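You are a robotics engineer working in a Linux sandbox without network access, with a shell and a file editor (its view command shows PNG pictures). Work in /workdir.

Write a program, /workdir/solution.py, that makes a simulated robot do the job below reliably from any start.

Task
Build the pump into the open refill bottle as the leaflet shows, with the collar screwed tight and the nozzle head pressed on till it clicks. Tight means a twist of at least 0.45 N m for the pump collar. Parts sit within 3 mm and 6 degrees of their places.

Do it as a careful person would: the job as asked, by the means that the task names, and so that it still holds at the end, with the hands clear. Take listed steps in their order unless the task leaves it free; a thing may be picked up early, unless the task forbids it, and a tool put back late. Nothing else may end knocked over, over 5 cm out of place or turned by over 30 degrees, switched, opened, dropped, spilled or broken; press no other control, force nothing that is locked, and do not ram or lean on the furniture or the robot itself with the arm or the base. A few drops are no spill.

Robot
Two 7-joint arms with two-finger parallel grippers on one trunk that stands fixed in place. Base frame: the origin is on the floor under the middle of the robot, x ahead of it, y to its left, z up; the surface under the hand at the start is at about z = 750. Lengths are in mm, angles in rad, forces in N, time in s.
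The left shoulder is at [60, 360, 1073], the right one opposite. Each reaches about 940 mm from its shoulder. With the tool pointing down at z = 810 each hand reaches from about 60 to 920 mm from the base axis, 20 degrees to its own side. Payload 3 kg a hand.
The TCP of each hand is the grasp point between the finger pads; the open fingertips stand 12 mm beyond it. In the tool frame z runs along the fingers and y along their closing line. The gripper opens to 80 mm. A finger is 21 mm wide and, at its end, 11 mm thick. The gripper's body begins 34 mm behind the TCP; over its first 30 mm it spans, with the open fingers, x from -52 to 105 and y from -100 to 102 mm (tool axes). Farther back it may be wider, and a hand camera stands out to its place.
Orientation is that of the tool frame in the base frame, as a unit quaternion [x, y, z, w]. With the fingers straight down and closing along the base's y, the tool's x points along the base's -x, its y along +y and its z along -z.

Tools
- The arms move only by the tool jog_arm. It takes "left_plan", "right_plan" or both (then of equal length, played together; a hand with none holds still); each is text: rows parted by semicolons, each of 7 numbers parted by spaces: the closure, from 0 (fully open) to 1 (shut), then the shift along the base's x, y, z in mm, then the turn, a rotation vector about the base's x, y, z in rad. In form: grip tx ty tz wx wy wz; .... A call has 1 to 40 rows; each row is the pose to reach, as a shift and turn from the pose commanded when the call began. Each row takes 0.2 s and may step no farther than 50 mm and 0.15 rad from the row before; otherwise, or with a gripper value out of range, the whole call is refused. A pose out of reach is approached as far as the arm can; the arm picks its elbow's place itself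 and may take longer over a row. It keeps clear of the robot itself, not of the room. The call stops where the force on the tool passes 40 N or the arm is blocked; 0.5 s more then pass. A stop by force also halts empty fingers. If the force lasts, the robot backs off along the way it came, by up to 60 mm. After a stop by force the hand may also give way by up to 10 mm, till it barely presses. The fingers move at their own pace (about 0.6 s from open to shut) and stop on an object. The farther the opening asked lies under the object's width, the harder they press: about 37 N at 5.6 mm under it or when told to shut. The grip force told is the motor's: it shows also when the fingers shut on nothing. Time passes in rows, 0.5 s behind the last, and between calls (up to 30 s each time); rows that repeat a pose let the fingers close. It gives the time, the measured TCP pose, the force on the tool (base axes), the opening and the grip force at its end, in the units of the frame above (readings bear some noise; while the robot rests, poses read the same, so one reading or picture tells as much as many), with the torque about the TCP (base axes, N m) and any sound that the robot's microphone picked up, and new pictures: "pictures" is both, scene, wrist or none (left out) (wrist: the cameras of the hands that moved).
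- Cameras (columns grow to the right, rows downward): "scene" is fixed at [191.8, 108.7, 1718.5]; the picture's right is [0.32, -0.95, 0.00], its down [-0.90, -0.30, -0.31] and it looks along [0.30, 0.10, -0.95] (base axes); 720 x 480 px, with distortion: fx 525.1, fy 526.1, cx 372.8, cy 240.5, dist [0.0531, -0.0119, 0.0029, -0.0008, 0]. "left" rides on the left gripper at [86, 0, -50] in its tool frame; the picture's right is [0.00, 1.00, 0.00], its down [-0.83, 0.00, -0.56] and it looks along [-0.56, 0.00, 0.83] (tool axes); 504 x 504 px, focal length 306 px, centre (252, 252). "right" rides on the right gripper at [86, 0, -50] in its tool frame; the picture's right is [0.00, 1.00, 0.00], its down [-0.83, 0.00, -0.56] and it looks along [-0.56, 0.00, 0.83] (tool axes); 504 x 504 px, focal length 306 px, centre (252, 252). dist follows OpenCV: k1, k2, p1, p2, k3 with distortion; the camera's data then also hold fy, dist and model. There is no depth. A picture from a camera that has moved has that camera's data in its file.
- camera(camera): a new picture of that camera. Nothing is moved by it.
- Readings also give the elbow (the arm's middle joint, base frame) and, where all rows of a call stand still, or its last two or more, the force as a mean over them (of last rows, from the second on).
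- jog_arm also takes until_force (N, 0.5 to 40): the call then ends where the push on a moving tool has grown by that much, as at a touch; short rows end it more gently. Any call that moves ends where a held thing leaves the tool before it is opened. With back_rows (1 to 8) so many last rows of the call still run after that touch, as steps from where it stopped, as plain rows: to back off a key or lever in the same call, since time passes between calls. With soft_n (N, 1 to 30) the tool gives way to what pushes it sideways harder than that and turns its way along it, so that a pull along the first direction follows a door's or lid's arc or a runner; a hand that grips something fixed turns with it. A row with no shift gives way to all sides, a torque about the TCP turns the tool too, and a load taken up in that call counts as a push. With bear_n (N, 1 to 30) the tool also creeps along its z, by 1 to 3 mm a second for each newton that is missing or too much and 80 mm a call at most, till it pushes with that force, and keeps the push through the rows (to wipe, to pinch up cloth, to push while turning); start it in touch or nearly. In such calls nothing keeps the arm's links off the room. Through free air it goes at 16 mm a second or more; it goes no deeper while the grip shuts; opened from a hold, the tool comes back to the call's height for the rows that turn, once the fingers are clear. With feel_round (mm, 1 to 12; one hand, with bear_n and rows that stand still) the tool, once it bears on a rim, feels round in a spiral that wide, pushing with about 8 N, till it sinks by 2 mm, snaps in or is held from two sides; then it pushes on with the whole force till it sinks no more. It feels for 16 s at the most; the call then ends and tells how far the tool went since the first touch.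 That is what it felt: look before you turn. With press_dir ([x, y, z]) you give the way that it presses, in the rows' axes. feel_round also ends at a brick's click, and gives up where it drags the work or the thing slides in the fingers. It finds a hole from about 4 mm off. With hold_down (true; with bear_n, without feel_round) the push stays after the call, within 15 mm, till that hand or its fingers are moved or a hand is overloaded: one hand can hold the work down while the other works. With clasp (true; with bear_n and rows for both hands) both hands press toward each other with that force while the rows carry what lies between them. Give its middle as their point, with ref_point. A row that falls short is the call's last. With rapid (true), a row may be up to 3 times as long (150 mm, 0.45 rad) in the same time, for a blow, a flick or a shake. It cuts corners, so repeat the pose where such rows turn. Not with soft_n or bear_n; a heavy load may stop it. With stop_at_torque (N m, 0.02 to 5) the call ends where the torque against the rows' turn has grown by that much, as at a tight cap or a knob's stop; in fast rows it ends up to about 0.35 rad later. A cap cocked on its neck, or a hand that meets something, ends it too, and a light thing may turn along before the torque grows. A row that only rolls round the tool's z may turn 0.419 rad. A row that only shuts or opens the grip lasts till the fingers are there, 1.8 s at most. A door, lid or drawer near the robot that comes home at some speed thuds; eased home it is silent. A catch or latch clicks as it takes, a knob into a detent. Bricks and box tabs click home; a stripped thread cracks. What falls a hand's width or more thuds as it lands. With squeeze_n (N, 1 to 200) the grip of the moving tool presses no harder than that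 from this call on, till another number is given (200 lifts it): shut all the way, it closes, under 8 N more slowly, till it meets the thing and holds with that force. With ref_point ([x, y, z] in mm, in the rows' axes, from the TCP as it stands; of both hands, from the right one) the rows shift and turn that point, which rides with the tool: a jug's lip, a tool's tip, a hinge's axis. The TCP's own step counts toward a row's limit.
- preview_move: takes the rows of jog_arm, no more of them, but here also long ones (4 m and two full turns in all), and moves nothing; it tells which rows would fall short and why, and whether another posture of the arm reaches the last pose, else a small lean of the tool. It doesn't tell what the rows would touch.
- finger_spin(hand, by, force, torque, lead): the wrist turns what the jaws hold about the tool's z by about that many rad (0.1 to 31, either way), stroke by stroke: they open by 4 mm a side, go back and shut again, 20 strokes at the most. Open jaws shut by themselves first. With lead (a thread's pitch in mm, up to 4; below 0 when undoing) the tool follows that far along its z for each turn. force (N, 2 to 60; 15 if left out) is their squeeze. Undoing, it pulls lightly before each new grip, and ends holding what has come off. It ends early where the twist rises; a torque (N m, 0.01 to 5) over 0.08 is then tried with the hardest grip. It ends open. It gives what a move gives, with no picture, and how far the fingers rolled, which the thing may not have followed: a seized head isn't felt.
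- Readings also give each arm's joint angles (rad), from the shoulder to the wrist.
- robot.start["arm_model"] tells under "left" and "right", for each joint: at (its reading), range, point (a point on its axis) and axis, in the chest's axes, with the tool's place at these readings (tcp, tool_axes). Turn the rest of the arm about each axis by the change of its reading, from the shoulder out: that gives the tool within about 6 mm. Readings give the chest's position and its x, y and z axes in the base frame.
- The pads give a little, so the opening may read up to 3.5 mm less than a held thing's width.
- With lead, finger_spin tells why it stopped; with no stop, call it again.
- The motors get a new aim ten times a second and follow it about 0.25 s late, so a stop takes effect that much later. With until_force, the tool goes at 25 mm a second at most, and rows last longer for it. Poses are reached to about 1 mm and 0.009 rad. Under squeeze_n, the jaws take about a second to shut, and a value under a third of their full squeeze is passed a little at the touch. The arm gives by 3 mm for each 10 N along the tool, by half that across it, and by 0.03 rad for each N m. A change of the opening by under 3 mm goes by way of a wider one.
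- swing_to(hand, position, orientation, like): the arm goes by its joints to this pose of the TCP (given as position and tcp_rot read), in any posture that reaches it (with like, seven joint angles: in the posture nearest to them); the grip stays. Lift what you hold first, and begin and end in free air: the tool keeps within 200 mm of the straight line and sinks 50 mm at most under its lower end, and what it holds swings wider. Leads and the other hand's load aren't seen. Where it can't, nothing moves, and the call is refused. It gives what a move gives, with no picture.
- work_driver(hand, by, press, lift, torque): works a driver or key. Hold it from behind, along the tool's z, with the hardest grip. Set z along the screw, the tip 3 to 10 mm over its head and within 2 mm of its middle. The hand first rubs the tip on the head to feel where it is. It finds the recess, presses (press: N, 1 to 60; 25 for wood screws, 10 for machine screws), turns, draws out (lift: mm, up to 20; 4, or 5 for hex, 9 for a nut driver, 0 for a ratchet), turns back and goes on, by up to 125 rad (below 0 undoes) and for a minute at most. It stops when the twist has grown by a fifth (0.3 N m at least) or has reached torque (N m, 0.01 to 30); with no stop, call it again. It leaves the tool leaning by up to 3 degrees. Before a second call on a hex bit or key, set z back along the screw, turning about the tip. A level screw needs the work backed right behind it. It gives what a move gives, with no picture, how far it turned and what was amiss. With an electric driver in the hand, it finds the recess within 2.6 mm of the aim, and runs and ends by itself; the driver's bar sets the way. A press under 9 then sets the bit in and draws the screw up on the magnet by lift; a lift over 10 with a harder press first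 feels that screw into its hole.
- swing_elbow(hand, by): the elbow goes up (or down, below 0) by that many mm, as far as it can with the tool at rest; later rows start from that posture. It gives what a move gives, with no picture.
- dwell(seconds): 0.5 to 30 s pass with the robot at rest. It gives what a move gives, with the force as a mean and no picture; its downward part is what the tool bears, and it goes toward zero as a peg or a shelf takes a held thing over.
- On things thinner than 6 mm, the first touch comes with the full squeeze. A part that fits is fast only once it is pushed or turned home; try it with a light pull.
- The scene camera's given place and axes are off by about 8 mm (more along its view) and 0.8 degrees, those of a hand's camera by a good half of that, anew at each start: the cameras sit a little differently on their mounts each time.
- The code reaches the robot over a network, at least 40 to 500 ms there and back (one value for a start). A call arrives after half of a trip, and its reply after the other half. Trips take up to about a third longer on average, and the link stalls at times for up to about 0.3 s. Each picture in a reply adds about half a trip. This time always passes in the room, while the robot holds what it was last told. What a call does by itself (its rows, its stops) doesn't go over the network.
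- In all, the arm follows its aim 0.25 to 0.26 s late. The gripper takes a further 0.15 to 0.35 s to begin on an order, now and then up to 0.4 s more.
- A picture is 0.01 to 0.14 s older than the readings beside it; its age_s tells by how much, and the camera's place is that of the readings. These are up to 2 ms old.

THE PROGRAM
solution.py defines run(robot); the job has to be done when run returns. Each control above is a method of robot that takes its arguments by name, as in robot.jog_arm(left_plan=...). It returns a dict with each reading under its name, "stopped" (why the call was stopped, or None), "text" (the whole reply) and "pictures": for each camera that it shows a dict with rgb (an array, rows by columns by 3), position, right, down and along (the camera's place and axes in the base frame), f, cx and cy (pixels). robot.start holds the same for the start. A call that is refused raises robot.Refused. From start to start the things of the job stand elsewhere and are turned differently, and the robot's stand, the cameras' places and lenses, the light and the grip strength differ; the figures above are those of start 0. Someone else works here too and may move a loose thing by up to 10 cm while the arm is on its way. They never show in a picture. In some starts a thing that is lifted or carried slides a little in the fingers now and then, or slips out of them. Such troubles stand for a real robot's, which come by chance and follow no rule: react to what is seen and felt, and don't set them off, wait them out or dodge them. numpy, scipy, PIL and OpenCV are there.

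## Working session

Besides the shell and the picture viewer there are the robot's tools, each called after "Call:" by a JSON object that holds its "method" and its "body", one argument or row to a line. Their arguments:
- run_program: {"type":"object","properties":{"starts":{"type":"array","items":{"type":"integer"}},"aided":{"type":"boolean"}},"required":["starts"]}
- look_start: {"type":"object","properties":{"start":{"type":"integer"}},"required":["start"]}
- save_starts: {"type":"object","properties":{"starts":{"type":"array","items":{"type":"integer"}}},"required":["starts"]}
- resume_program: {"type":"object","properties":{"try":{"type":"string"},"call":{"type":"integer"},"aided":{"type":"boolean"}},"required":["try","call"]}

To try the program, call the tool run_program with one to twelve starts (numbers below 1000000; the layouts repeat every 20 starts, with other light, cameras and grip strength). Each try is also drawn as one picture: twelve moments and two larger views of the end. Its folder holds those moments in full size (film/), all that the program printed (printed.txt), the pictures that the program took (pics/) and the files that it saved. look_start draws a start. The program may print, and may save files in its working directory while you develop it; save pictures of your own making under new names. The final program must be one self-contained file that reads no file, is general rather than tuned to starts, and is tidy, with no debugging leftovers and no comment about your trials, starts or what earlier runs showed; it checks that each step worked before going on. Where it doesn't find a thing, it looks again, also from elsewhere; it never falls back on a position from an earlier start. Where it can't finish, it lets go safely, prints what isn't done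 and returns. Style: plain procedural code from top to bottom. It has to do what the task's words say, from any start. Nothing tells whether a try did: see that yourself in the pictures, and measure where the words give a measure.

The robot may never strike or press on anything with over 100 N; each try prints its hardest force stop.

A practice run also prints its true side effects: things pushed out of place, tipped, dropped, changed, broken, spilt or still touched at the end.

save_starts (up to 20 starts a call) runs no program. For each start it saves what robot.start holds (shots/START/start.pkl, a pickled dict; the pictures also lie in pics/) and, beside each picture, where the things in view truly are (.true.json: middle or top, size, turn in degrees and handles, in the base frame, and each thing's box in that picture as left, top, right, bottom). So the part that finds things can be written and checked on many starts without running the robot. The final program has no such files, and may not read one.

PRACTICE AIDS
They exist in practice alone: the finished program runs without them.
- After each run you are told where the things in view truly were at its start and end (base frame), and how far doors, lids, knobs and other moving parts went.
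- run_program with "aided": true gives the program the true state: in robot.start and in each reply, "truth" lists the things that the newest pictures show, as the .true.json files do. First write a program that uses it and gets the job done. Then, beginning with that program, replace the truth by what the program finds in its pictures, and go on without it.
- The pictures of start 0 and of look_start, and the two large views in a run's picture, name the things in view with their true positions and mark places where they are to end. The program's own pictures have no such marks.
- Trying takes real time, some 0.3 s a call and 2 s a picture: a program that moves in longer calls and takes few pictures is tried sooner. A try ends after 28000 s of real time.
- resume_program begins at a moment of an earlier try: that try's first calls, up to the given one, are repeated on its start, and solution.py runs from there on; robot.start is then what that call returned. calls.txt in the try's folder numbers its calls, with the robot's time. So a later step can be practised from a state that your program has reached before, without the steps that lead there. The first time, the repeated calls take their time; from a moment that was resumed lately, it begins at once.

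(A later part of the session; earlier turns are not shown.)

Call:
{"method": "run_program", "body": {
  "starts": [604120,18341,772902,95563,340785,51206,829447,263808,47129,915611,130555,688217]
}}

```text
start 604120: the program ran to its end; ended at 557 s after 264 calls; force stops 0; side effects: none; picture: runs/034_start604120/film.png
truly, at the start (base frame, mm): pump barrel middle [490.0, 254.0, 782.0], turned -90.0 degrees; pump spring middle [502.0, 324.0, 776.0], turned -167.0 degrees; pump piston middle [425.0, 205.0, 782.0], turned -93.0 degrees; pump collar middle [448.0, -39.0, 774.0], turned -171.0 degrees; nozzle head middle [374.0, 156.0, 767.0], turned 67.0 degrees; refill bottle middle [493.0, 129.0, 826.0], turned -90.0 degrees; pump board middle [483.0, 129.0, 766.0], turned -90.0 degrees; pump leaflet middle [809.0, 145.0, 883.0], turned -101.0 degrees; lens box middle [408.0, 635.0, 759.0], turned -86.0 degrees; wipes box middle [513.0, 630.0, 758.0], turned -95.0 degrees
truly, at the end (base frame, mm): pump piston middle [493.0, 129.0, 926.0], turned -165.0 degrees; pump collar middle [493.0, 129.0, 900.0], turned 15.0 degrees; nozzle head middle [493.0, 115.0, 951.0], turned -92.0 degrees; bottle brush middle [478.0, -395.0, 812.0], turned -90.0 degrees; washed cap middle [411.0, -395.0, 767.0], turned -90.0 degrees; washed cap middle [411.0, -455.0, 767.0], turned -90.0 degrees; washed cap middle [411.0, -335.0, 767.0], turned -90.0 degrees; short peg middle [518.0, -440.0, 780.0], turned -90.0 degrees; short peg middle [518.0, -350.0, 780.0], turned -90.0 degrees; peg board middle [503.0, -395.0, 764.0], turned -90.0 degrees; long peg middle [593.0, -395.0, 795.0], turned -90.0 degrees; long peg middle [593.0, -455.0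, 795.0], turned -90.0 degrees; long peg middle [593.0, -335.0, 795.0], turned -90.0 degrees; refill bottle middle [493.0, 129.0, 826.0], turned -90.0 degrees; lens box middle [408.0, 635.0, 759.0], turned -86.0 degrees
truly, parts that move: brown mailer right inner wall turns from 90 (shut) to 0 (open) degrees: -0 at the start, -0 to -0 on the way, -0 at the end

start 18341: the program ran to its end; ended at 1137 s after 487 calls; force stops 0; side effects: none; picture: runs/034_start18341/film.png
truly, at the start (base frame, mm): pump barrel middle [590.0, 204.0, 782.0], turned -90.0 degrees; pump spring middle [732.0, -78.0, 770.0], turned 63.0 degrees; pump piston middle [440.0, -159.0, 776.0], turned 115.0 degrees; pump collar middle [511.0, 123.0, 774.0], turned -126.0 degrees; nozzle head middle [473.0, -41.0, 767.0], turned -144.0 degrees; bottle brush middle [578.0, -445.0, 812.0], turned -90.0 degrees; refill bottle middle [593.0, 79.0, 826.0], turned -90.0 degrees; washed cap middle [511.0, -385.0, 767.0], turned -90.0 degrees; short peg middle [618.0, -400.0, 780.0], turned -90.0 degrees; long peg middle [693.0, -385.0, 795.0], turned -90.0 degrees; washed cap middle [511.0, -445.0, 767.0], turned -90.0 degrees; pump board middle [583.0, 79.0, 766.0], turned -90.0 degrees; long peg middle [693.0, -445.0, 795.0], turned -90.0 degrees; peg board middle [603.0, -445.0, 764.0], turned -90.0 degrees; short peg middle [618.0, -490.0, 780.0], turned -90.0 degrees; washed cap middle [511.0, -505.0, 767.0], turned -90.0 degrees
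truly, at the end (base frame, mm): pump piston middle [594.0, 79.0, 926.0], turned 83.0 degrees; pump collar middle [593.0, 80.0, 900.0], turned 147.0 degrees; nozzle head middle [593.0, 65.0, 952.0], turned -90.0 degrees; bottle brush middle [578.0, -445.0, 812.0], turned -90.0 degrees; washed cap middle [511.0, -385.0, 767.0], turned -90.0 degrees; washed cap middle [511.0, -445.0, 767.0], turned -90.0 degrees; washed cap middle [511.0, -505.0, 767.0], turned -90.0 degrees; short peg middle [618.0, -400.0, 780.0], turned -90.0 degrees; short peg middle [618.0, -490.0, 780.0], turned -90.0 degrees; lens box middle [508.0, 585.0, 759.0], turned -86.0 degrees; peg board middle [603.0, -445.0, 764.0], turned -90.0 degrees; long peg middle [693.0, -385.0, 795.0], turned -90.0 degrees
truly, parts that move: brown mailer right inner wall turns from 90 (shut) to 0 (open) degrees: -0 at the start, -0 to -0 on the way, -0 at the end

start 772902: the program ran to its end; ended at 529 s after 250 calls; force stops 0; side effects: none; picture: runs/034_start772902/film.png
truly, at the start (base frame, mm): pump barrel middle [490.0, 104.0, 782.0], turned -90.0 degrees; pump spring middle [632.0, -88.0, 770.0], turned 125.0 degrees; pump piston middle [321.0, -80.0, 757.0], turned -93.0 degrees; pump collar middle [419.0, -24.0, 774.0], turned 37.0 degrees; nozzle head middle [527.0, -210.0, 767.0], turned -63.0 degrees; pump leaflet middle [836.0, 44.0, 883.0], turned -99.0 degrees; bottle brush middle [478.0, -545.0, 812.0], turned -90.0 degrees; refill bottle middle [493.0, -21.0, 826.0], turned -90.0 degrees; long peg middle [593.0, -485.0, 795.0], turned -90.0 degrees; short peg middle [518.0, -500.0, 780.0], turned -90.0 degrees; washed cap middle [411.0, -485.0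, 767.0], turned -90.0 degrees; wipes box middle [513.0, 480.0, 758.0], turned -95.0 degrees
truly, at the end (base frame, mm): pump piston middle [493.0, -21.0, 926.0], turned -71.0 degrees; pump collar middle [493.0, -21.0, 900.0], turned 171.0 degrees; nozzle head middle [493.0, -35.0, 952.0], turned -92.0 degrees; bottle brush middle [478.0, -545.0, 812.0], turned -90.0 degrees; washed cap middle [411.0, -485.0, 767.0], turned -90.0 degrees; lens box middle [408.0, 485.0, 759.0], turned -86.0 degrees; short peg middle [518.0, -500.0, 780.0], turned -90.0 degrees; washed cap middle [411.0, -545.0, 767.0], turned -90.0 degrees; wipes box middle [513.0, 480.0, 758.0], turned -95.0 degrees; long peg middle [593.0, -485.0, 795.0], turned -90.0 degrees; washed cap middle [411.0, -605.0, 767.0], turned -90.0 degrees; long peg middle [593.0, -545.0, 795.0], turned -90.0 degrees; peg board middle [503.0, -545.0, 764.0], turned -90.0 degrees; short peg middle [518.0, -590.0, 780.0], turned -90.0 degrees; brown mailer right inner wall middle [446.0, 604.0, 751.0], turned to -0.0 degrees (shut 90.0, open 0.0); long peg middle [593.0, -605.0, 795.0], turned -90.0 degrees
truly, parts that move: brown mailer right inner wall turns from 90 (shut) to 0 (open) degrees: -0 at the start, -0 to -0 on the way, -0 at the end; brown mailer right wall top turns from 90 (shut) to 0 (open) degrees: -0 at the start, -0 to -0 on the way, -0 at the end

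start 95563: the program ran to its end; ended at 694 s after 256 calls; force stops 0; side effects: none; picture: runs/034_start95563/film.png
truly, at the start (base frame, mm): pump barrel middle [640.0, 254.0, 782.0], turned -90.0 degrees; pump spring middle [583.0, -93.0, 770.0], turned 15.0 degrees; pump piston middle [514.0, -119.0, 776.0], turned -167.0 degrees; pump collar middle [453.0, 11.0, 768.0], turned 37.0 degrees; nozzle head middle [788.0, -12.0, 761.0], turned -12.0 degrees; refill bottle middle [643.0, 129.0, 826.0], turned -90.0 degrees; pump board middle [633.0, 129.0, 766.0], turned -90.0 degrees; bottle brush middle [628.0, -395.0, 812.0], turned -90.0 degrees; washed cap middle [561.0, -335.0, 767.0], turned -90.0 degrees; short peg middle [668.0, -350.0, 780.0], turned -90.0 degrees; long peg middle [743.0, -335.0, 795.0], turned -90.0 degrees; washed cap middle [561.0, -395.0, 767.0], turned -90.0 degrees; long peg middle [743.0, -395.0, 795.0], turned -90.0 degrees; peg board middle [653.0, -395.0, 764.0], turned -90.0 degrees; short peg middle [668.0, -440.0, 780.0], turned -90.0 degrees; washed cap middle [561.0, -455.0, 767.0], turned -90.0 degrees
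truly, at the end (base frame, mm): pump piston middle [644.0, 129.0, 926.0], turned 32.0 degrees; pump collar middle [644.0, 129.0, 900.0], turned 157.0 degrees; nozzle head middle [643.0, 115.0, 952.0], turned -92.0 degrees; bottle brush middle [628.0, -395.0, 812.0], turned -90.0 degrees; washed cap middle [561.0, -395.0, 767.0], turned -90.0 degrees; washed cap middle [561.0, -455.0, 767.0], turned -90.0 degrees; washed cap middle [561.0, -335.0, 767.0], turned -90.0 degrees; short peg middle [668.0, -440.0, 780.0], turned -90.0 degrees; short peg middle [668.0, -350.0, 780.0], turned -90.0 degrees

start 340785: the program ran to its end; ended at 628 s after 304 calls; force stops 0; side effects: none; picture: runs/034_start340785/film.png
truly, at the start (base frame, mm): pump barrel middle [590.0, 204.0, 782.0], turned -90.0 degrees; pump spring middle [677.0, -150.0, 770.0], turned 68.0 degrees; pump piston middle [596.0, 161.0, 782.0], turned -175.0 degrees; pump collar middle [735.0, -155.0, 768.0], turned -173.0 degrees; nozzle head middle [581.0, -103.0, 767.0], turned -179.0 degrees; washed cap middle [511.0, -385.0, 767.0], turned -90.0 degrees; bottle brush middle [578.0, -445.0, 812.0], turned -90.0 degrees; refill bottle middle [593.0, 79.0, 826.0], turned -90.0 degrees; pump leaflet middle [853.0, 203.0, 883.0], turned -84.0 degrees; short peg middle [618.0, -400.0, 780.0], turned -90.0 degrees; long peg middle [693.0, -385.0, 795.0], turned -90.0 degrees; washed cap middle [511.0, -445.0, 767.0], turned -90.0 degrees; pump board middle [583.0, 79.0, 766.0], turned -90.0 degrees; peg board middle [603.0, -445.0, 764.0], turned -90.0 degrees; long peg middle [693.0, -445.0, 795.0], turned -90.0 degrees; wipes box middle [613.0, 580.0, 758.0], turned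 -95.0 degrees
truly, at the end (base frame, mm): pump piston middle [594.0, 79.0, 926.0], turned -132.0 degrees; pump collar middle [593.0, 79.0, 900.0], turned -4.0 degrees; nozzle head middle [593.0, 65.0, 951.0], turned -91.0 degrees; bottle brush middle [578.0, -445.0, 812.0], turned -90.0 degrees; washed cap middle [511.0, -385.0, 767.0], turned -90.0 degrees; washed cap middle [511.0, -445.0, 767.0], turned -90.0 degrees; washed cap middle [511.0, -505.0, 767.0], turned -90.0 degrees; short peg middle [618.0, -400.0, 780.0], turned -90.0 degrees; short peg middle [618.0, -490.0, 780.0], turned -90.0 degrees; lens box middle [508.0, 585.0, 759.0], turned -86.0 degrees; peg board middle [603.0, -445.0, 764.0], turned -90.0 degrees; long peg middle [693.0, -385.0, 795.0], turned -90.0 degrees; long peg middle [693.0, -445.0, 795.0], turned -90.0 degrees

start 51206: the program ran to its end; ended at 765 s after 361 calls; force stops 0; side effects: none; picture: runs/034_start51206/film.png
truly, at the start (base frame, mm): pump barrel middle [490.0, 104.0, 782.0], turned -90.0 degrees; pump spring middle [541.0, 150.0, 776.0], turned -30.0 degrees; pump piston middle [645.0, -35.0, 757.0], turned -89.0 degrees; pump collar middle [474.0, -164.0, 774.0], turned 86.0 degrees; nozzle head middle [384.0, -222.0, 767.0], turned -126.0 degrees; refill bottle middle [493.0, -21.0, 826.0], turned -90.0 degrees; washed cap middle [411.0, -485.0, 767.0], turned -90.0 degrees; bottle brush middle [478.0, -545.0, 812.0], turned -90.0 degrees; short peg middle [518.0, -500.0, 780.0], turned -90.0 degrees; long peg middle [593.0, -485.0, 795.0], turned -90.0 degrees; pump board middle [483.0, -21.0, 766.0], turned -90.0 degrees; washed cap middle [411.0, -545.0, 767.0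], turned -90.0 degrees; long peg middle [593.0, -545.0, 795.0], turned -90.0 degrees; peg board middle [503.0, -545.0, 764.0], turned -90.0 degrees; pump leaflet middle [824.0, 66.0, 883.0], turned -101.0 degrees; short peg middle [518.0, -590.0, 780.0], turned -90.0 degrees
truly, at the end (base frame, mm): pump piston middle [493.0, -21.0, 926.0], turned -78.0 degrees; pump collar middle [492.0, -22.0, 900.0], turned 131.0 degrees; nozzle head middle [492.0, -36.0, 951.0], turned -91.0 degrees; bottle brush middle [478.0, -545.0, 812.0], turned -90.0 degrees; washed cap middle [411.0, -485.0, 767.0], turned -90.0 degrees; lens box middle [408.0, 485.0, 759.0], turned -86.0 degrees; short peg middle [518.0, -500.0, 780.0], turned -90.0 degrees; washed cap middle [411.0, -545.0, 767.0], turned -90.0 degrees; long peg middle [593.0, -485.0, 795.0], turned -90.0 degrees; washed cap middle [411.0, -605.0, 767.0], turned -90.0 degrees; peg board middle [503.0, -545.0, 764.0], turned -90.0 degrees; long peg middle [593.0, -545.0, 795.0], turned -90.0 degrees; short peg middle [518.0, -590.0, 780.0], turned -90.0 degrees; brown mailer right inner wall middle [446.0, 604.0, 751.0], turned to -0.0 degrees (shut 90.0, open 0.0); long peg middle [593.0, -605.0, 795.0], turned -90.0 degrees
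truly, parts that move: brown mailer right inner wall turns from 90 (shut) to 0 (open) degrees: -0 at the start, -0 to -0 on the way, -0 at the end; brown mailer right wall top turns from 90 (shut) to 0 (open) degrees: -0 at the start, -0 to -0 on the way, -0 at the end

start 829447: the program ran to its end; ended at 953 s after 407 calls; force stops 0; side effects: none; picture: runs/034_start829447/film.png
truly, at the start (base frame, mm): pump barrel middle [490.0, 204.0, 782.0], turned -90.0 degrees; pump spring middle [393.0, 101.0, 776.0], turned -176.0 degrees; pump piston middle [510.0, 251.0, 782.0], turned -60.0 degrees; pump collar middle [419.0, 344.0, 768.0], turned -116.0 degrees; nozzle head middle [456.0, -92.0, 767.0], turned 85.0 degrees; refill bottle middle [493.0, 79.0, 826.0], turned -90.0 degrees; pump board middle [483.0, 79.0, 766.0], turned -90.0 degrees; wipes box middle [513.0, 580.0, 758.0], turned -95.0 degrees; long peg middle [593.0, -385.0, 795.0], turned -90.0 degrees; lens box middle [408.0, 585.0, 759.0], turned -86.0 degrees
truly, at the end (base frame, mm): pump piston middle [493.0, 78.0, 926.0], turned -50.0 degrees; pump collar middle [493.0, 78.0, 900.0], turned 51.0 degrees; nozzle head middle [493.0, 64.0, 951.0], turned -92.0 degrees; bottle brush middle [478.0, -445.0, 812.0], turned -90.0 degrees; washed cap middle [411.0, -385.0, 767.0], turned -90.0 degrees; washed cap middle [411.0, -445.0, 767.0], turned -90.0 degrees; short peg middle [518.0, -400.0, 780.0], turned -90.0 degrees; washed cap middle [411.0, -505.0, 767.0], turned -90.0 degrees; short peg middle [518.0, -490.0, 780.0], turned -90.0 degrees; long peg middle [593.0, -385.0, 795.0], turned -90.0 degrees; long peg middle [593.0, -445.0, 795.0], turned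 -90.0 degrees; peg board middle [503.0, -445.0, 764.0], turned -90.0 degrees; long peg middle [593.0, -505.0, 795.0], turned -90.0 degrees; lens box middle [408.0, 585.0, 759.0], turned -86.0 degrees; wipes box middle [513.0, 580.0, 758.0], turned -95.0 degrees
truly, parts that move: brown mailer right inner wall turns from 90 (shut) to 0 (open) degrees: -0 at the start, -0 to -0 on the way, -0 at the end; brown mailer right wall top turns from 90 (shut) to 0 (open) degrees: -0 at the start, -0 to -0 on the way, -0 at the end

start 263808: the program ran to its end; ended at 537 s after 249 calls; force stops 0; side effects: none; picture: runs/034_start263808/film.png
truly, at the start (base frame, mm): pump barrel middle [590.0, 154.0, 782.0], turned -90.0 degrees; pump spring middle [604.0, -150.0, 776.0], turned -36.0 degrees; pump piston middle [467.0, -38.0, 782.0], turned 8.0 degrees; pump collar middle [626.0, -228.0, 768.0], turned 51.0 degrees; nozzle head middle [725.0, -77.0, 761.0], turned -113.0 degrees; refill bottle middle [593.0, 29.0, 826.0], turned -90.0 degrees; bottle brush middle [578.0, -495.0, 812.0], turned -90.0 degrees; long peg middle [693.0, -435.0, 795.0], turned -90.0 degrees; washed cap middle [511.0, -435.0, 767.0], turned -90.0 degrees; short peg middle [618.0, -450.0, 780.0], turned -90.0 degrees; pump board middle [583.0, 29.0, 766.0], turned -90.0 degrees; long peg middle [693.0, -495.0, 795.0], turned -90.0 degrees; washed cap middle [511.0, -495.0, 767.0], turned -90.0 degrees; peg board middle [603.0, -495.0, 764.0], turned -90.0 degrees; short peg middle [618.0, -540.0, 780.0], turned -90.0 degrees; long peg middle [693.0, -555.0, 795.0], turned -90.0 degrees
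truly, at the end (base frame, mm): pump piston middle [594.0, 29.0, 926.0], turned -25.0 degrees; pump collar middle [594.0, 29.0, 900.0], turned -140.0 degrees; nozzle head middle [594.0, 15.0, 952.0], turned -92.0 degrees; bottle brush middle [578.0, -495.0, 812.0], turned -90.0 degrees; washed cap middle [511.0, -435.0, 767.0], turned -90.0 degrees; washed cap middle [511.0, -495.0, 767.0], turned -90.0 degrees; washed cap middle [511.0, -555.0, 767.0], turned -90.0 degrees; lens box middle [508.0, 535.0, 759.0], turned -86.0 degrees; short peg middle [618.0, -450.0, 780.0], turned -90.0 degrees; short peg middle [618.0, -540.0, 780.0], turned -90.0 degrees; peg board middle [603.0, -495.0, 764.0], turned -90.0 degrees; wipes box middle [613.0, 530.0, 758.0], turned -95.0 degrees

start 47129: the program ran to its end; ended at 514 s after 257 calls; force stops 0; side effects: none; picture: runs/034_start47129/film.png
truly, at the start (base frame, mm): pump barrel middle [490.0, 104.0, 782.0], turned -90.0 degrees; pump spring middle [409.0, 203.0, 770.0], turned 89.0 degrees; pump piston middle [543.0, -259.0, 776.0], turned 109.0 degrees; pump collar middle [351.0, -215.0, 771.0], turned 17.0 degrees; nozzle head middle [458.0, -120.0, 767.0], turned 51.0 degrees; pump leaflet middle [782.0, 47.0, 883.0], turned -85.0 degrees; refill bottle middle [493.0, -21.0, 826.0], turned -90.0 degrees; bottle brush middle [478.0, -545.0, 812.0], turned -90.0 degrees; long peg middle [593.0, -485.0, 795.0], turned -90.0 degrees; short peg middle [518.0, -500.0, 780.0], turned -90.0 degrees; washed cap middle [411.0, -485.0, 767.0], turned -90.0 degrees; long peg middle [593.0, -545.0, 795.0], turned -90.0 degrees; pump board middle [483.0, -21.0, 766.0], turned -90.0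 degrees; washed cap middle [411.0, -545.0, 767.0], turned -90.0 degrees
truly, at the end (base frame, mm): pump piston middle [493.0, -22.0, 926.0], turned 110.0 degrees; pump collar middle [493.0, -22.0, 900.0], turned 21.0 degrees; nozzle head middle [493.0, -37.0, 952.0], turned -91.0 degrees; bottle brush middle [478.0, -545.0, 812.0], turned -90.0 degrees; washed cap middle [411.0, -485.0, 767.0], turned -90.0 degrees; lens box middle [408.0, 485.0, 759.0], turned -86.0 degrees; short peg middle [518.0, -500.0, 780.0], turned -90.0 degrees; washed cap middle [411.0, -545.0, 767.0], turned -90.0 degrees; wipes box middle [513.0, 480.0, 758.0], turned -95.0 degrees; long peg middle [593.0, -485.0, 795.0], turned -90.0 degrees; washed cap middle [411.0, -605.0, 767.0], turned -90.0 degrees; long peg middle [593.0, -545.0, 795.0], turned -90.0 degrees; peg board middle [503.0, -545.0, 764.0], turned -90.0 degrees; short peg middle [518.0, -590.0, 780.0], turned -90.0 degrees; brown mailer right inner wall middle [446.0, 604.0, 751.0], turned to -0.0 degrees (shut 90.0, open 0.0); long peg middle [593.0, -605.0, 795.0], turned -90.0 degrees
truly, parts that move: brown mailer right inner wall turns from 90 (shut) to 0 (open) degrees: -0 at the start, -0 to -0 on the way, -0 at the end; brown mailer right wall top turns from 90 (shut) to 0 (open) degrees: -0 at the start, -0 to -0 on the way, -0 at the end

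start 915611: the program ran to its end; ended at 710 s after 249 calls; force stops 0; side effects: none; picture: runs/034_start915611/film.png
truly, at the start (base frame, mm): pump barrel middle [640.0, 254.0, 782.0], turned -90.0 degrees; pump spring middle [584.0, 321.0, 776.0], turned -45.0 degrees; pump piston middle [701.0, -127.0, 776.0], turned 139.0 degrees; pump collar middle [719.0, 115.0, 774.0], turned -96.0 degrees; nozzle head middle [637.0, 4.0, 767.0], turned 147.0 degrees; bottle brush middle [628.0, -395.0, 812.0], turned -90.0 degrees; washed cap middle [561.0, -335.0, 767.0], turned -90.0 degrees; short peg middle [668.0, -350.0, 780.0], turned -90.0 degrees; refill bottle middle [643.0, 129.0, 826.0], turned -90.0 degrees; long peg middle [743.0, -335.0, 795.0], turned -90.0 degrees; washed cap middle [561.0, -395.0, 767.0], turned -90.0 degrees; long peg middle [743.0, -395.0, 795.0], turned -90.0 degrees; peg board middle [653.0, -395.0, 764.0], turned -90.0 degrees; pump board middle [633.0, 129.0, 766.0], turned -90.0 degrees; lens box middle [558.0, 635.0, 759.0], turned -86.0 degrees; short peg middle [668.0, -440.0, 780.0], turned -90.0 degrees
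truly, at the end (base frame, mm): pump piston middle [643.0, 129.0, 926.0], turned 153.0 degrees; pump collar middle [642.0, 129.0, 900.0], turned -154.0 degrees; nozzle head middle [642.0, 115.0, 951.0], turned -91.0 degrees; bottle brush middle [628.0, -395.0, 812.0], turned -90.0 degrees; washed cap middle [561.0, -395.0, 767.0], turned -90.0 degrees; washed cap middle [561.0, -455.0, 767.0], turned -90.0 degrees; washed cap middle [561.0, -335.0, 767.0], turned -90.0 degrees; short peg middle [668.0, -440.0, 780.0], turned -90.0 degrees; short peg middle [668.0, -350.0, 780.0], turned -90.0 degrees
truly, parts that move: brown mailer right inner wall turns from 90 (shut) to 0 (open) degrees: -0 at the start, -0 to -0 on the way, -0 at the end

start 130555: the program ran to its end; ended at 548 s after 264 calls; force stops 0; side effects: none; picture: runs/034_start130555/film.png
truly, at the start (base frame, mm): pump barrel middle [590.0, 204.0, 782.0], turned -90.0 degrees; pump spring middle [579.0, -199.0, 770.0], turned 138.0 degrees; pump piston middle [554.0, -73.0, 782.0], turned 30.0 degrees; pump collar middle [659.0, 111.0, 774.0], turned 164.0 degrees; nozzle head middle [440.0, -36.0, 762.0], turned -122.0 degrees; refill bottle middle [593.0, 79.0, 826.0], turned -90.0 degrees; pump board middle [583.0, 79.0, 766.0], turned -90.0 degrees; pump leaflet middle [851.0, 9.0, 883.0], turned -94.0 degrees; bottle brush middle [578.0, -445.0, 812.0], turned -90.0 degrees; washed cap middle [511.0, -385.0, 767.0], turned -90.0 degrees; short peg middle [618.0, -400.0, 780.0], turned -90.0 degrees; long peg middle [693.0, -385.0, 795.0], turned -90.0 degrees
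truly, at the end (base frame, mm): pump piston middle [592.0, 79.0, 926.0], turned 15.0 degrees; pump collar middle [593.0, 79.0, 900.0], turned 77.0 degrees; nozzle head middle [592.0, 65.0, 951.0], turned -92.0 degrees; bottle brush middle [578.0, -445.0, 812.0], turned -90.0 degrees; washed cap middle [511.0, -385.0, 767.0], turned -90.0 degrees; washed cap middle [511.0, -445.0, 767.0], turned -90.0 degrees; washed cap middle [511.0, -505.0, 767.0], turned -90.0 degrees; short peg middle [618.0, -400.0, 780.0], turned -90.0 degrees; short peg middle [618.0, -490.0, 780.0], turned -90.0 degrees; lens box middle [508.0, 585.0, 759.0], turned -86.0 degrees; peg board middle [603.0, -445.0, 764.0], turned -90.0 degrees; long peg middle [693.0, -385.0, 795.0], turned -90.0 degrees

start 688217: the program ran to its end; ended at 542 s after 232 calls; force stops 0; side effects: none; picture: runs/034_start688217/film.png
truly, at the start (base frame, mm): pump barrel middle [590.0, 104.0, 782.0], turned -90.0 degrees; pump spring middle [491.0, 94.0, 776.0], turned 178.0 degrees; pump piston middle [648.0, -98.0, 782.0], turned -149.0 degrees; pump collar middle [504.0, -209.0, 774.0], turned 112.0 degrees; nozzle head middle [663.0, -215.0, 767.0], turned 150.0 degrees; bottle brush middle [578.0, -545.0, 812.0], turned -90.0 degrees; refill bottle middle [593.0, -21.0, 826.0], turned -90.0 degrees; long peg middle [693.0, -485.0, 795.0], turned -90.0 degrees; short peg middle [618.0, -500.0, 780.0], turned -90.0 degrees; washed cap middle [511.0, -485.0, 767.0], turned -90.0 degrees; long peg middle [693.0, -545.0, 795.0], turned -90.0 degrees; wipes box middle [613.0, 480.0, 758.0], turned -95.0 degrees; pump board middle [583.0, -21.0, 766.0], turned -90.0 degrees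; washed cap middle [511.0, -545.0, 767.0], turned -90.0 degrees; lens box middle [508.0, 485.0, 759.0], turned -86.0 degrees; peg board middle [603.0, -545.0, 764.0], turned -90.0 degrees
truly, at the end (base frame, mm): pump barrel middle [593.0, -20.0, 839.0], turned 37.0 degrees; pump piston middle [593.0, -20.0, 926.0], turned 116.0 degrees; pump collar middle [593.0, -20.0, 900.0], turned -124.0 degrees; nozzle head middle [593.0, -34.0, 951.0], turned -91.0 degrees; bottle brush middle [578.0, -545.0, 812.0], turned -90.0 degrees; washed cap middle [511.0, -485.0, 767.0], turned -90.0 degrees; lens box middle [508.0, 485.0, 759.0], turned -86.0 degrees; washed cap middle [511.0, -545.0, 767.0], turned -90.0 degrees; short peg middle [618.0, -500.0, 780.0], turned -90.0 degrees; washed cap middle [511.0, -605.0, 767.0], turned -90.0 degrees; wipes box middle [613.0, 480.0, 758.0], turned -95.0 degrees
```

```bash
cd /workdir && cmp main.py solution.py && echo same && cat pat.sh && ls runs/034 && sh pat.sh 18341 829447 51206 340785
```

```text
same
for r in "$@"; do echo -n "$r "; sed -n '42,900p' runs/*_start$r/calls.txt | awk '{printf "%s",substr($4,1,1)}' | sed 's/pjc/V/g; s/pj/T/g; s/TV*Tj\?cTV*Tj\?c/ SURVEY /g; s/jjjjj*/J/g'; echo; donels: cannot access 'runs/034': No such file or directory
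```

```bash
cd /workdir && ls runs | tail -30; sh pat.sh 604120 18341 772902 95563 340785 51206 829447 263808 47129 915611 130555 688217
```

```text
030_start234
030_start235
030_start236
030_start237
030_start238
030_start239
030_start244
030_start264
031_start143
031_start154
032_start140
032_start141
032_start145
032_start147
032_start149
032_start152
032_start156
032_start159
034_start130555
034_start18341
034_start263808
034_start340785
034_start47129
034_start51206
034_start604120
034_start688217
034_start772902
034_start829447
034_start915611
034_start95563
604120 VVJTjVcTJVVTVVJTVcTJVVTVVJTVcTJVVTVVJTVcTJVVTjjjfJfjjVVTVVJTjVcTJTjcVTJVVT
18341 VVJTjVcTJVVTVVJ SURVEY TVVJTjjj SURVEY TVVJTjjVVTVV SURVEY TVVVVVVVVTVVVVTVTVVTVVJTVcTJVVTVVJTVcTJVVTVVJTVcTJVVTJfJfjjVVTsVVJVJVVT
772902 VVJTjVcTJTjcVTVVJTVcTJVVTVVJTVcTJTVVTVVJTVcTJVVTjjjfjjjfjjTjcVTVVJTVcTJVVT
95563 VVJTjVcTJVVTVVJTVcTJTVVTVVJTVcTJTVVTVVJTVcTJVVTJfJfJfjjVVTVVJVJVVT
340785 VVJTjVcTJVVTVVJTVcTJVVTVVJTTjccTJVVTVVJTVcTJVVTJfJfjjVVTVVJ SURVEY TVVJTVcTJVVT
51206 VVJTjjjTVVJTjVcTJTjcVTVVJTjjVVTVV SURVEY TVVJTVcTJVVTVVJTjVcTTTTjccTjTTjccTJVVTsVVJTVcTJVVTJfJfjjVVTVVJTVcTJVVT
829447 VVJ SURVEY TVVJTjjjTjcVVVTjcTVVVVTjcTVVJTVcTTVcTJVVTVVJTVcTJVVTsVVJTVcTJVVTVVJTTjccTJVVTJfJfjjVVTVVJ SURVEY TVVJTjVcTJTjcVT
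263808 VVJTjVcTJVVTVVJTVcTJVVTVVJTVcTJVVTVVJTVcTJVVTJfjjfjjVVTVVJTTjccTJVVT
47129 VVJTjVcTJTjcVTVVJTVcTJVVTVVJTVcTJVVTVVJTVcTJVVTjjjfjjjfjjVVTVVJTVcTJVVTJVVT
915611 VVJTjVcTJVVTVVJTVcTJVVTVVJTVcTJTVVTVJTVcTJVVTjjfJfjjVVTVVJTVcTJVVTJVVT
130555 VVJTjVcTJVVTVVJTVcTJVVTVVJTVcTJVVTVVJTVcTJVVTjjfJfjjTjcVTVVJTVcTJVVTJVVT
688217 VVJTTjccTJVVTsVVJTVcTJVVTVVJTTjccTJVVTVVJTVcTJVVTjjfjjfjjVVTVVJVJVVT
```

```bash
cd /workdir && for r in 18341 829447 51206 340785; do ls runs/034_start$r; cat runs/034_start$r/printed.txt; done; ls runs/034_start18341/film
```

```text
calls.txt
film
film.png
pics
printed.txt
solution.py
calls.txt
film
film.png
pics
printed.txt
solution.py
calls.txt
film
film.png
pics
printed.txt
solution.py
calls.txt
film
film.png
pics
printed.txt
solution.py
00_0s.png
01_22s.png
02_89s.png
03_124s.png
04_161s.png
05_230s.png
06_313s.png
07_448s.png
08_556s.png
09_706s.png
10_1046s.png
11_1137s.png
```

View /workdir/runs/034_start18341/film.png

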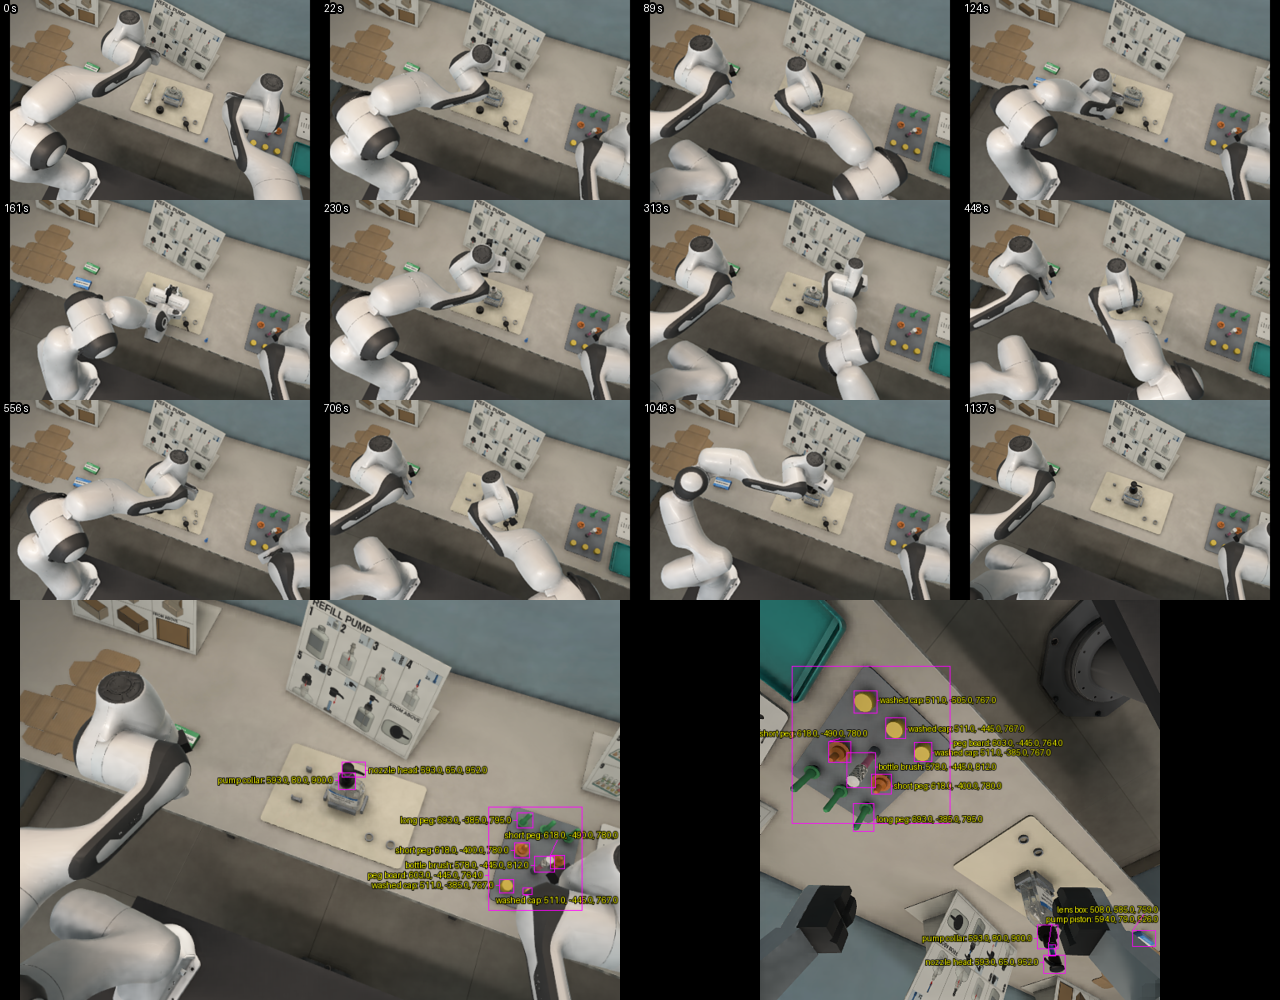

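```bash
cd /workdir && sed -n '42,400p' runs/034_start18341/calls.txt | cut -c1-150 | grep -v preview | head -220
```

```text
43 95.8 s jog_arm
44 96.1 s camera
46 98.1 s jog_arm
47 98.3 s camera
48 100.4 s jog_arm
49 103.3 s jog_arm
50 104.5 s jog_arm
51 105.7 s jog_arm
52 106.8 s jog_arm
53 108.0 s jog_arm
54 110.2 s jog_arm
55 111.9 s jog_arm
57 130.2 s jog_arm
58 131.9 s jog_arm
60 138.1 s jog_arm
61 138.3 s camera
62 138.7 s camera
64 144.7 s jog_arm
65 146.4 s jog_arm
66 151.5 s jog_arm
67 152.7 s jog_arm
68 153.9 s jog_arm
69 155.0 s jog_arm
70 156.2 s jog_arm
71 160.8 s jog_arm
72 162.8 s jog_arm
73 165.6 s jog_arm
75 172.3 s jog_arm
76 172.6 s camera
78 175.9 s jog_arm
79 176.1 s camera
81 185.5 s jog_arm
83 189.8 s jog_arm
84 190.0 s camera
86 192.3 s jog_arm
87 192.5 s camera
88 194.1 s jog_arm
89 197.0 s jog_arm
90 198.1 s jog_arm
91 199.3 s jog_arm
92 200.5 s jog_arm
93 201.6 s jog_arm
94 204.2 s jog_arm
95 206.9 s jog_arm
96 208.8 s jog_arm
97 210.2 s jog_arm
99 214.5 s jog_arm
101 217.5 s jog_arm
102 217.7 s camera
104 220.0 s jog_arm
105 220.2 s camera
107 224.2 s jog_arm
108 224.4 s camera
110 228.4 s jog_arm
111 228.7 s camera
113 235.2 s jog_arm
114 237.8 s jog_arm
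115 238.0 s camera
117 242.5 s jog_arm
119 246.1 s jog_arm
120 246.4 s camera
122 248.6 s jog_arm
123 248.9 s camera
125 252.9 s jog_arm
126 253.1 s camera
128 257.1 s jog_arm
129 257.3 s camera
131 263.6 s jog_arm
132 266.2 s jog_arm
133 266.4 s camera
135 300.8 s jog_arm
137 305.1 s jog_arm
138 305.3 s camera
140 307.3 s jog_arm
141 307.6 s camera
142 309.6 s jog_arm
143 312.6 s jog_arm
144 313.7 s jog_arm
145 314.9 s jog_arm
146 316.0 s jog_arm
147 318.4 s jog_arm
148 320.2 s jog_arm
150 330.4 s jog_arm
151 333.6 s jog_arm
152 335.6 s jog_arm
153 336.9 s jog_arm
155 355.2 s jog_arm
157 359.9 s jog_arm
158 360.2 s camera
160 363.2 s jog_arm
161 363.5 s camera
163 369.4 s jog_arm
164 369.6 s camera
166 371.9 s jog_arm
167 372.1 s camera
169 376.1 s jog_arm
170 376.4 s camera
172 380.4 s jog_arm
173 380.6 s camera
175 386.8 s jog_arm
176 389.4 s jog_arm
177 389.6 s camera
179 394.0 s jog_arm
181 397.6 s jog_arm
182 397.9 s camera
184 400.1 s jog_arm
185 400.3 s camera
187 404.2 s jog_arm
188 404.5 s camera
190 408.5 s jog_arm
191 408.7 s camera
193 415.1 s jog_arm
194 417.7 s jog_arm
195 417.9 s camera
197 452.3 s jog_arm
199 469.5 s jog_arm
200 469.8 s camera
202 471.8 s jog_arm
203 472.0 s camera
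204 474.0 s jog_arm
205 476.9 s jog_arm
206 478.1 s jog_arm
207 479.3 s jog_arm
208 480.4 s jog_arm
209 481.6 s jog_arm
210 483.9 s jog_arm
211 485.7 s jog_arm
213 495.0 s jog_arm
214 497.3 s jog_arm
215 498.7 s jog_arm
217 502.1 s jog_arm
218 502.3 s camera
220 505.6 s jog_arm
221 505.9 s camera
223 509.4 s jog_arm
225 525.5 s jog_arm
226 525.8 s camera
228 530.6 s jog_arm
229 530.9 s camera
231 535.2 s jog_arm
233 538.1 s jog_arm
234 538.4 s camera
236 540.6 s jog_arm
237 540.9 s camera
239 544.8 s jog_arm
240 545.1 s camera
242 549.0 s jog_arm
243 549.3 s camera
245 555.6 s jog_arm
246 558.1 s jog_arm
247 558.4 s camera
249 562.7 s jog_arm
251 566.5 s jog_arm
252 566.7 s camera
254 569.0 s jog_arm
255 569.2 s camera
257 573.2 s jog_arm
258 573.4 s camera
260 577.4 s jog_arm
261 577.7 s camera
263 584.0 s jog_arm
264 586.5 s jog_arm
265 586.8 s camera
267 598.4 s jog_arm
269 601.7 s jog_arm
270 602.0 s camera
272 605.9 s jog_arm
273 606.1 s camera
275 610.1 s jog_arm
276 610.3 s camera
278 614.2 s jog_arm
279 614.5 s camera
281 618.4 s jog_arm
282 618.7 s camera
284 622.6 s jog_arm
285 622.8 s camera
287 626.8 s jog_arm
288 627.0 s camera
290 631.0 s jog_arm
291 631.2 s camera
293 634.3 s jog_arm
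295 637.6 s jog_arm
296 637.9 s camera
298 641.8 s jog_arm
299 642.1 s camera
301 646.0 s jog_arm
302 646.2 s camera
304 650.1 s jog_arm
305 650.4 s camera
307 655.4 s jog_arm
309 659.8 s jog_arm
310 660.1 s camera
312 666.0 s jog_arm
314 671.5 s jog_arm
315 671.8 s camera
317 675.7 s jog_arm
318 675.9 s camera
320 709.6 s jog_arm
322 715.9 s jog_arm
323 716.1 s camera
325 718.1 s jog_arm
326 718.4 s camera
327 720.4 s jog_arm
328 723.4 s jog_arm
329 724.6 s jog_arm
330 725.7 s jog_arm
331 726.9 s jog_arm
332 728.1 s jog_arm
333 730.6 s jog_arm
334 732.4 s jog_arm
336 748.9 s jog_arm
338 752.4 s jog_arm
339 752.7 s camera
340 753.1 s camera
342 756.4 s jog_arm
343 757.9 s jog_arm
344 759.8 s jog_arm
345 761.0 s jog_arm
346 762.1 s jog_arm
347 763.3 s jog_arm
```

```bash
cd /workdir && ls src && grep -n "^def " solution.py && ls runs/034_start18341/pics | head -100 | tr '\n' ' '
```

```text
10_head.py
20_geometry.py
30_motion.py
40_vision.py
45_parts.py
47_search.py
50_plan.py
60_task.py
85:def first(entry):
89:def shift(x=0.0, y=0.0, z=0.0):
95:def turn(x=0.0, y=0.0, z=0.0):
101:def turn_between(a, b):
106:def placed(pose, points):
110:def put_at(place, pose):
116:def pointing(yaw, lean=0.0):
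121:def tilt_of(pose):
125:def yaw_of(pose):
129:def wrapped(angle):
133:def ring(radius, z, count=36):
138:def corners_of(xs, ys, zs):
142:def box_skin(xs, ys, zs, gap=14.0):
150:def part_discs(name):
158:def part_skin(name):
164:def finger_skin(opening):
189:def floor_under(job, points):
195:def obstacles(job, but=None):
212:def leaflet_gap(job, points):
218:def room(job, points, blocks):
228:def hand_room(job, hand, tool, opening, blocks):
235:def wrist_room(job, hand, joints, blocks):
240:def other_arm_room(job, hand, tool, joints):
251:def other_of(hand):
255:def joints_of(job, hand):
259:def reading_pose(reading, hand):
265:def tool_of(job, hand):
269:def arm_chain(job, hand, joints):
286:def follow(job, hand, joints, poses, spare=0.0):
306:def wrist_points(job, hand, joints):
315:def glide(start, goal, long_way=False, step=40.0, step_turn=0.13):
328:def reaches(job, hand, goal):
338:def can_go_on(job, hand, goal, blocks):
344:def resting(hand):
350:def rows_of(job, hand, start, poses):
362:def jog(job, hand, poses, **options):
374:def move(job, hand, goal, step=25.0, **options):
379:def rise(job, hand, height, step=25.0, **options):
383:def set_grip(job, hand, opening, **options):
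388:def settle(job, hand, goal, point=(0, 0, 0)):
398:def route(job, hand, goal, load):
420:def travel(job, hand, goal, load=None, **options):
429:def park(job, hand):
441:def get_to(job, hand, poses):
449:def facing(target, distance, yaw, lean):
456:def look(job, hand):
461:def view_from(picture, hand, reading):
474:def camera_of(job, view):
478:def pixels(job, view, points):
483:def sample(image, spots, order=1):
487:def hull_of(spots):
494:def outside(spots, corners):
500:def gripper_solids(opening, body):
510:def bottle_solids(job):
516:def in_sight(job, view, points, screens=(), margin=2.5):
532:def edge_profiles(image, spots, normals, reach, floor, signed=True):
543:def nearest_edges(offsets, profiles):
555:def nudge(values):
561:def plane_grid(frame, xs, ys, z):
566:def correlate(image, kernel):
570:def find_patch(job, views, colour, pattern, region):
593:def board_pattern(x, y):
598:def leaflet_pattern(x, y):
604:def find_board(job, views):
608:def find_leaflet(job, views):
614:def board_edges(job, view, reach):
632:def calibrate(job, views):
656:def part_solids(name):
665:def shape_of(name):
674:def edge_map(view, kind):
690:def outline(job, view, solids, pose, screens, gap):
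711:def outline_evidence(job, shape, views, pose, axes, reach, screens):
727:def edge_share(job, shape, views, pose, screens):
733:def fit_shape(job, shape, views, pose, axes, spread, screens=(), reaches=(12, 6, 3, 2)):
767:def screens_of(job, name):
773:def fit_loose(job, name, views, pose, slack):
788:def fit_held(job, name, views, tool, held):
796:def likeness(view, name):
815:def filled(job, name, views, maps, points):
824:def part_pattern(name):
833:def stances(name):
843:def part_guesses(job, name, views, cell=2.5):
868:def find_part(job, name, views):
888:def sight_room(job, tool, target, blocks):
893:def tip_lift(job, tool, opening):
899:def grip_places(name, pose):
907:def width_at(name, pose, tool):
915:def grips_on(name, pose, cramped):
936:def grip_choices(job, name, pose, cramped):
951:def roomy_grips(job, name, pose, blocks, cramped):
966:def spout_error(job, pose):
970:def seat_choices(job, name, hand, held):
984:def over_seat(name, seat, held):
988:def can_seat(job, name, hand, tool, pose):
999:def grip_plans(job, name, pose, serves, tiers=(False, True)):
1011:def at_turn_of(job, name):
1018:def has_room(job, name, pose):
1023:def spare_choices(job, name, hand, tool, pose):
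1038:def can_shift(job, name, hand, tool, pose):
1042:def watch_choices(job, hand, target):
1064:def tour(job, hand, poses):
1069:def locate_board(job):
1082:def look_round(job, places):
1091:def survey(job, wanted, thorough):
1121:def holds(job, hand, width):
1125:def approach(job, name, serves):
1140:def take(job, name, serves):
1165:def let_go(job, hand, opening):
1171:def back_out(job, hand, opening):
1178:def still_holds(job):
1185:def set_down(job, tools):
1201:def spare_places(job):
1206:def put_back(job):
1216:def make_room(job):
1228:def carry(job):
1240:def find_opening(job, name, views, screens):
1250:def check_hold(job):
1267:def held_pose(job):
1271:def lower_in(job, aside):
1288:def insert(job):
1304:def from_above(job, hand, z, yaw=0.0):
1308:def inspect(job, hand, z):
1320:def seen_in_bottle(job, name, hand):
1338:def spring_in_barrel(job, hand):
1350:def straddle(job, hand, tool, width):
1360:def screw_on(job, hand, cocked):
1378:def turn_spout(job, hand, pose):
1392:def press_home(job, hand, name):
1404:def finish(job, name, hand):
1424:def counts_as_built(job, name, hand):
1432:def build_in(job, name):
1452:def new_job(robot):
1461:def run(robot):
000_left.json 000_left.png 000_right.json 000_right.png 000_scene.json 000_scene.png 006_left.json 006_left.png 009_left.json 009_left.png 013_left.json 013_left.png 017_left.json 017_left.png 020_left.json 020_left.png 026_left.json 026_left.png 032_right.json 032_right.png 036_right.json 036_right.png 039_right.json 039_right.png 043_right.json 043_right.png 048_right.json 048_right.png 055_left.json 055_left.png 058_left.json 058_left.png 076_left.json 076_left.png 077_right.json 077_right.png 095_left.json 095_left.png 098_left.json 098_left.png 104_right.json 104_right.png 107_right.json 107_right.png 125_left.json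 125_left.png 128_left.json 128_left.png 131_left.json 131_left.png 134_left.json 134_left.png 139_left.json 139_left.png 145_right.json 145_right.png 148_right.json 148_right.png 151_right.json 151_right.png 155_right.json 155_right.png 159_right.json 159_right.png 165_right.json 165_right.png 168_right.json 168_right.png 188_left.json 188_left.png 191_left.json 191_left.png 194_left.json 194_left.png 198_left.json 198_left.png 201_left.json 201_left.png 204_left.json 204_left.png 208_left.json 208_left.png 214_right.json 214_right.png 217_right.json 217_right.png 220_right.json 220_right.png 223_right.json 223_right.png 228_right.json 228_right.png 234_left.json 234_left.png 237_left.json 237_left.png 254_left.json 254_left.png 257_left.json 257_left.png 
```

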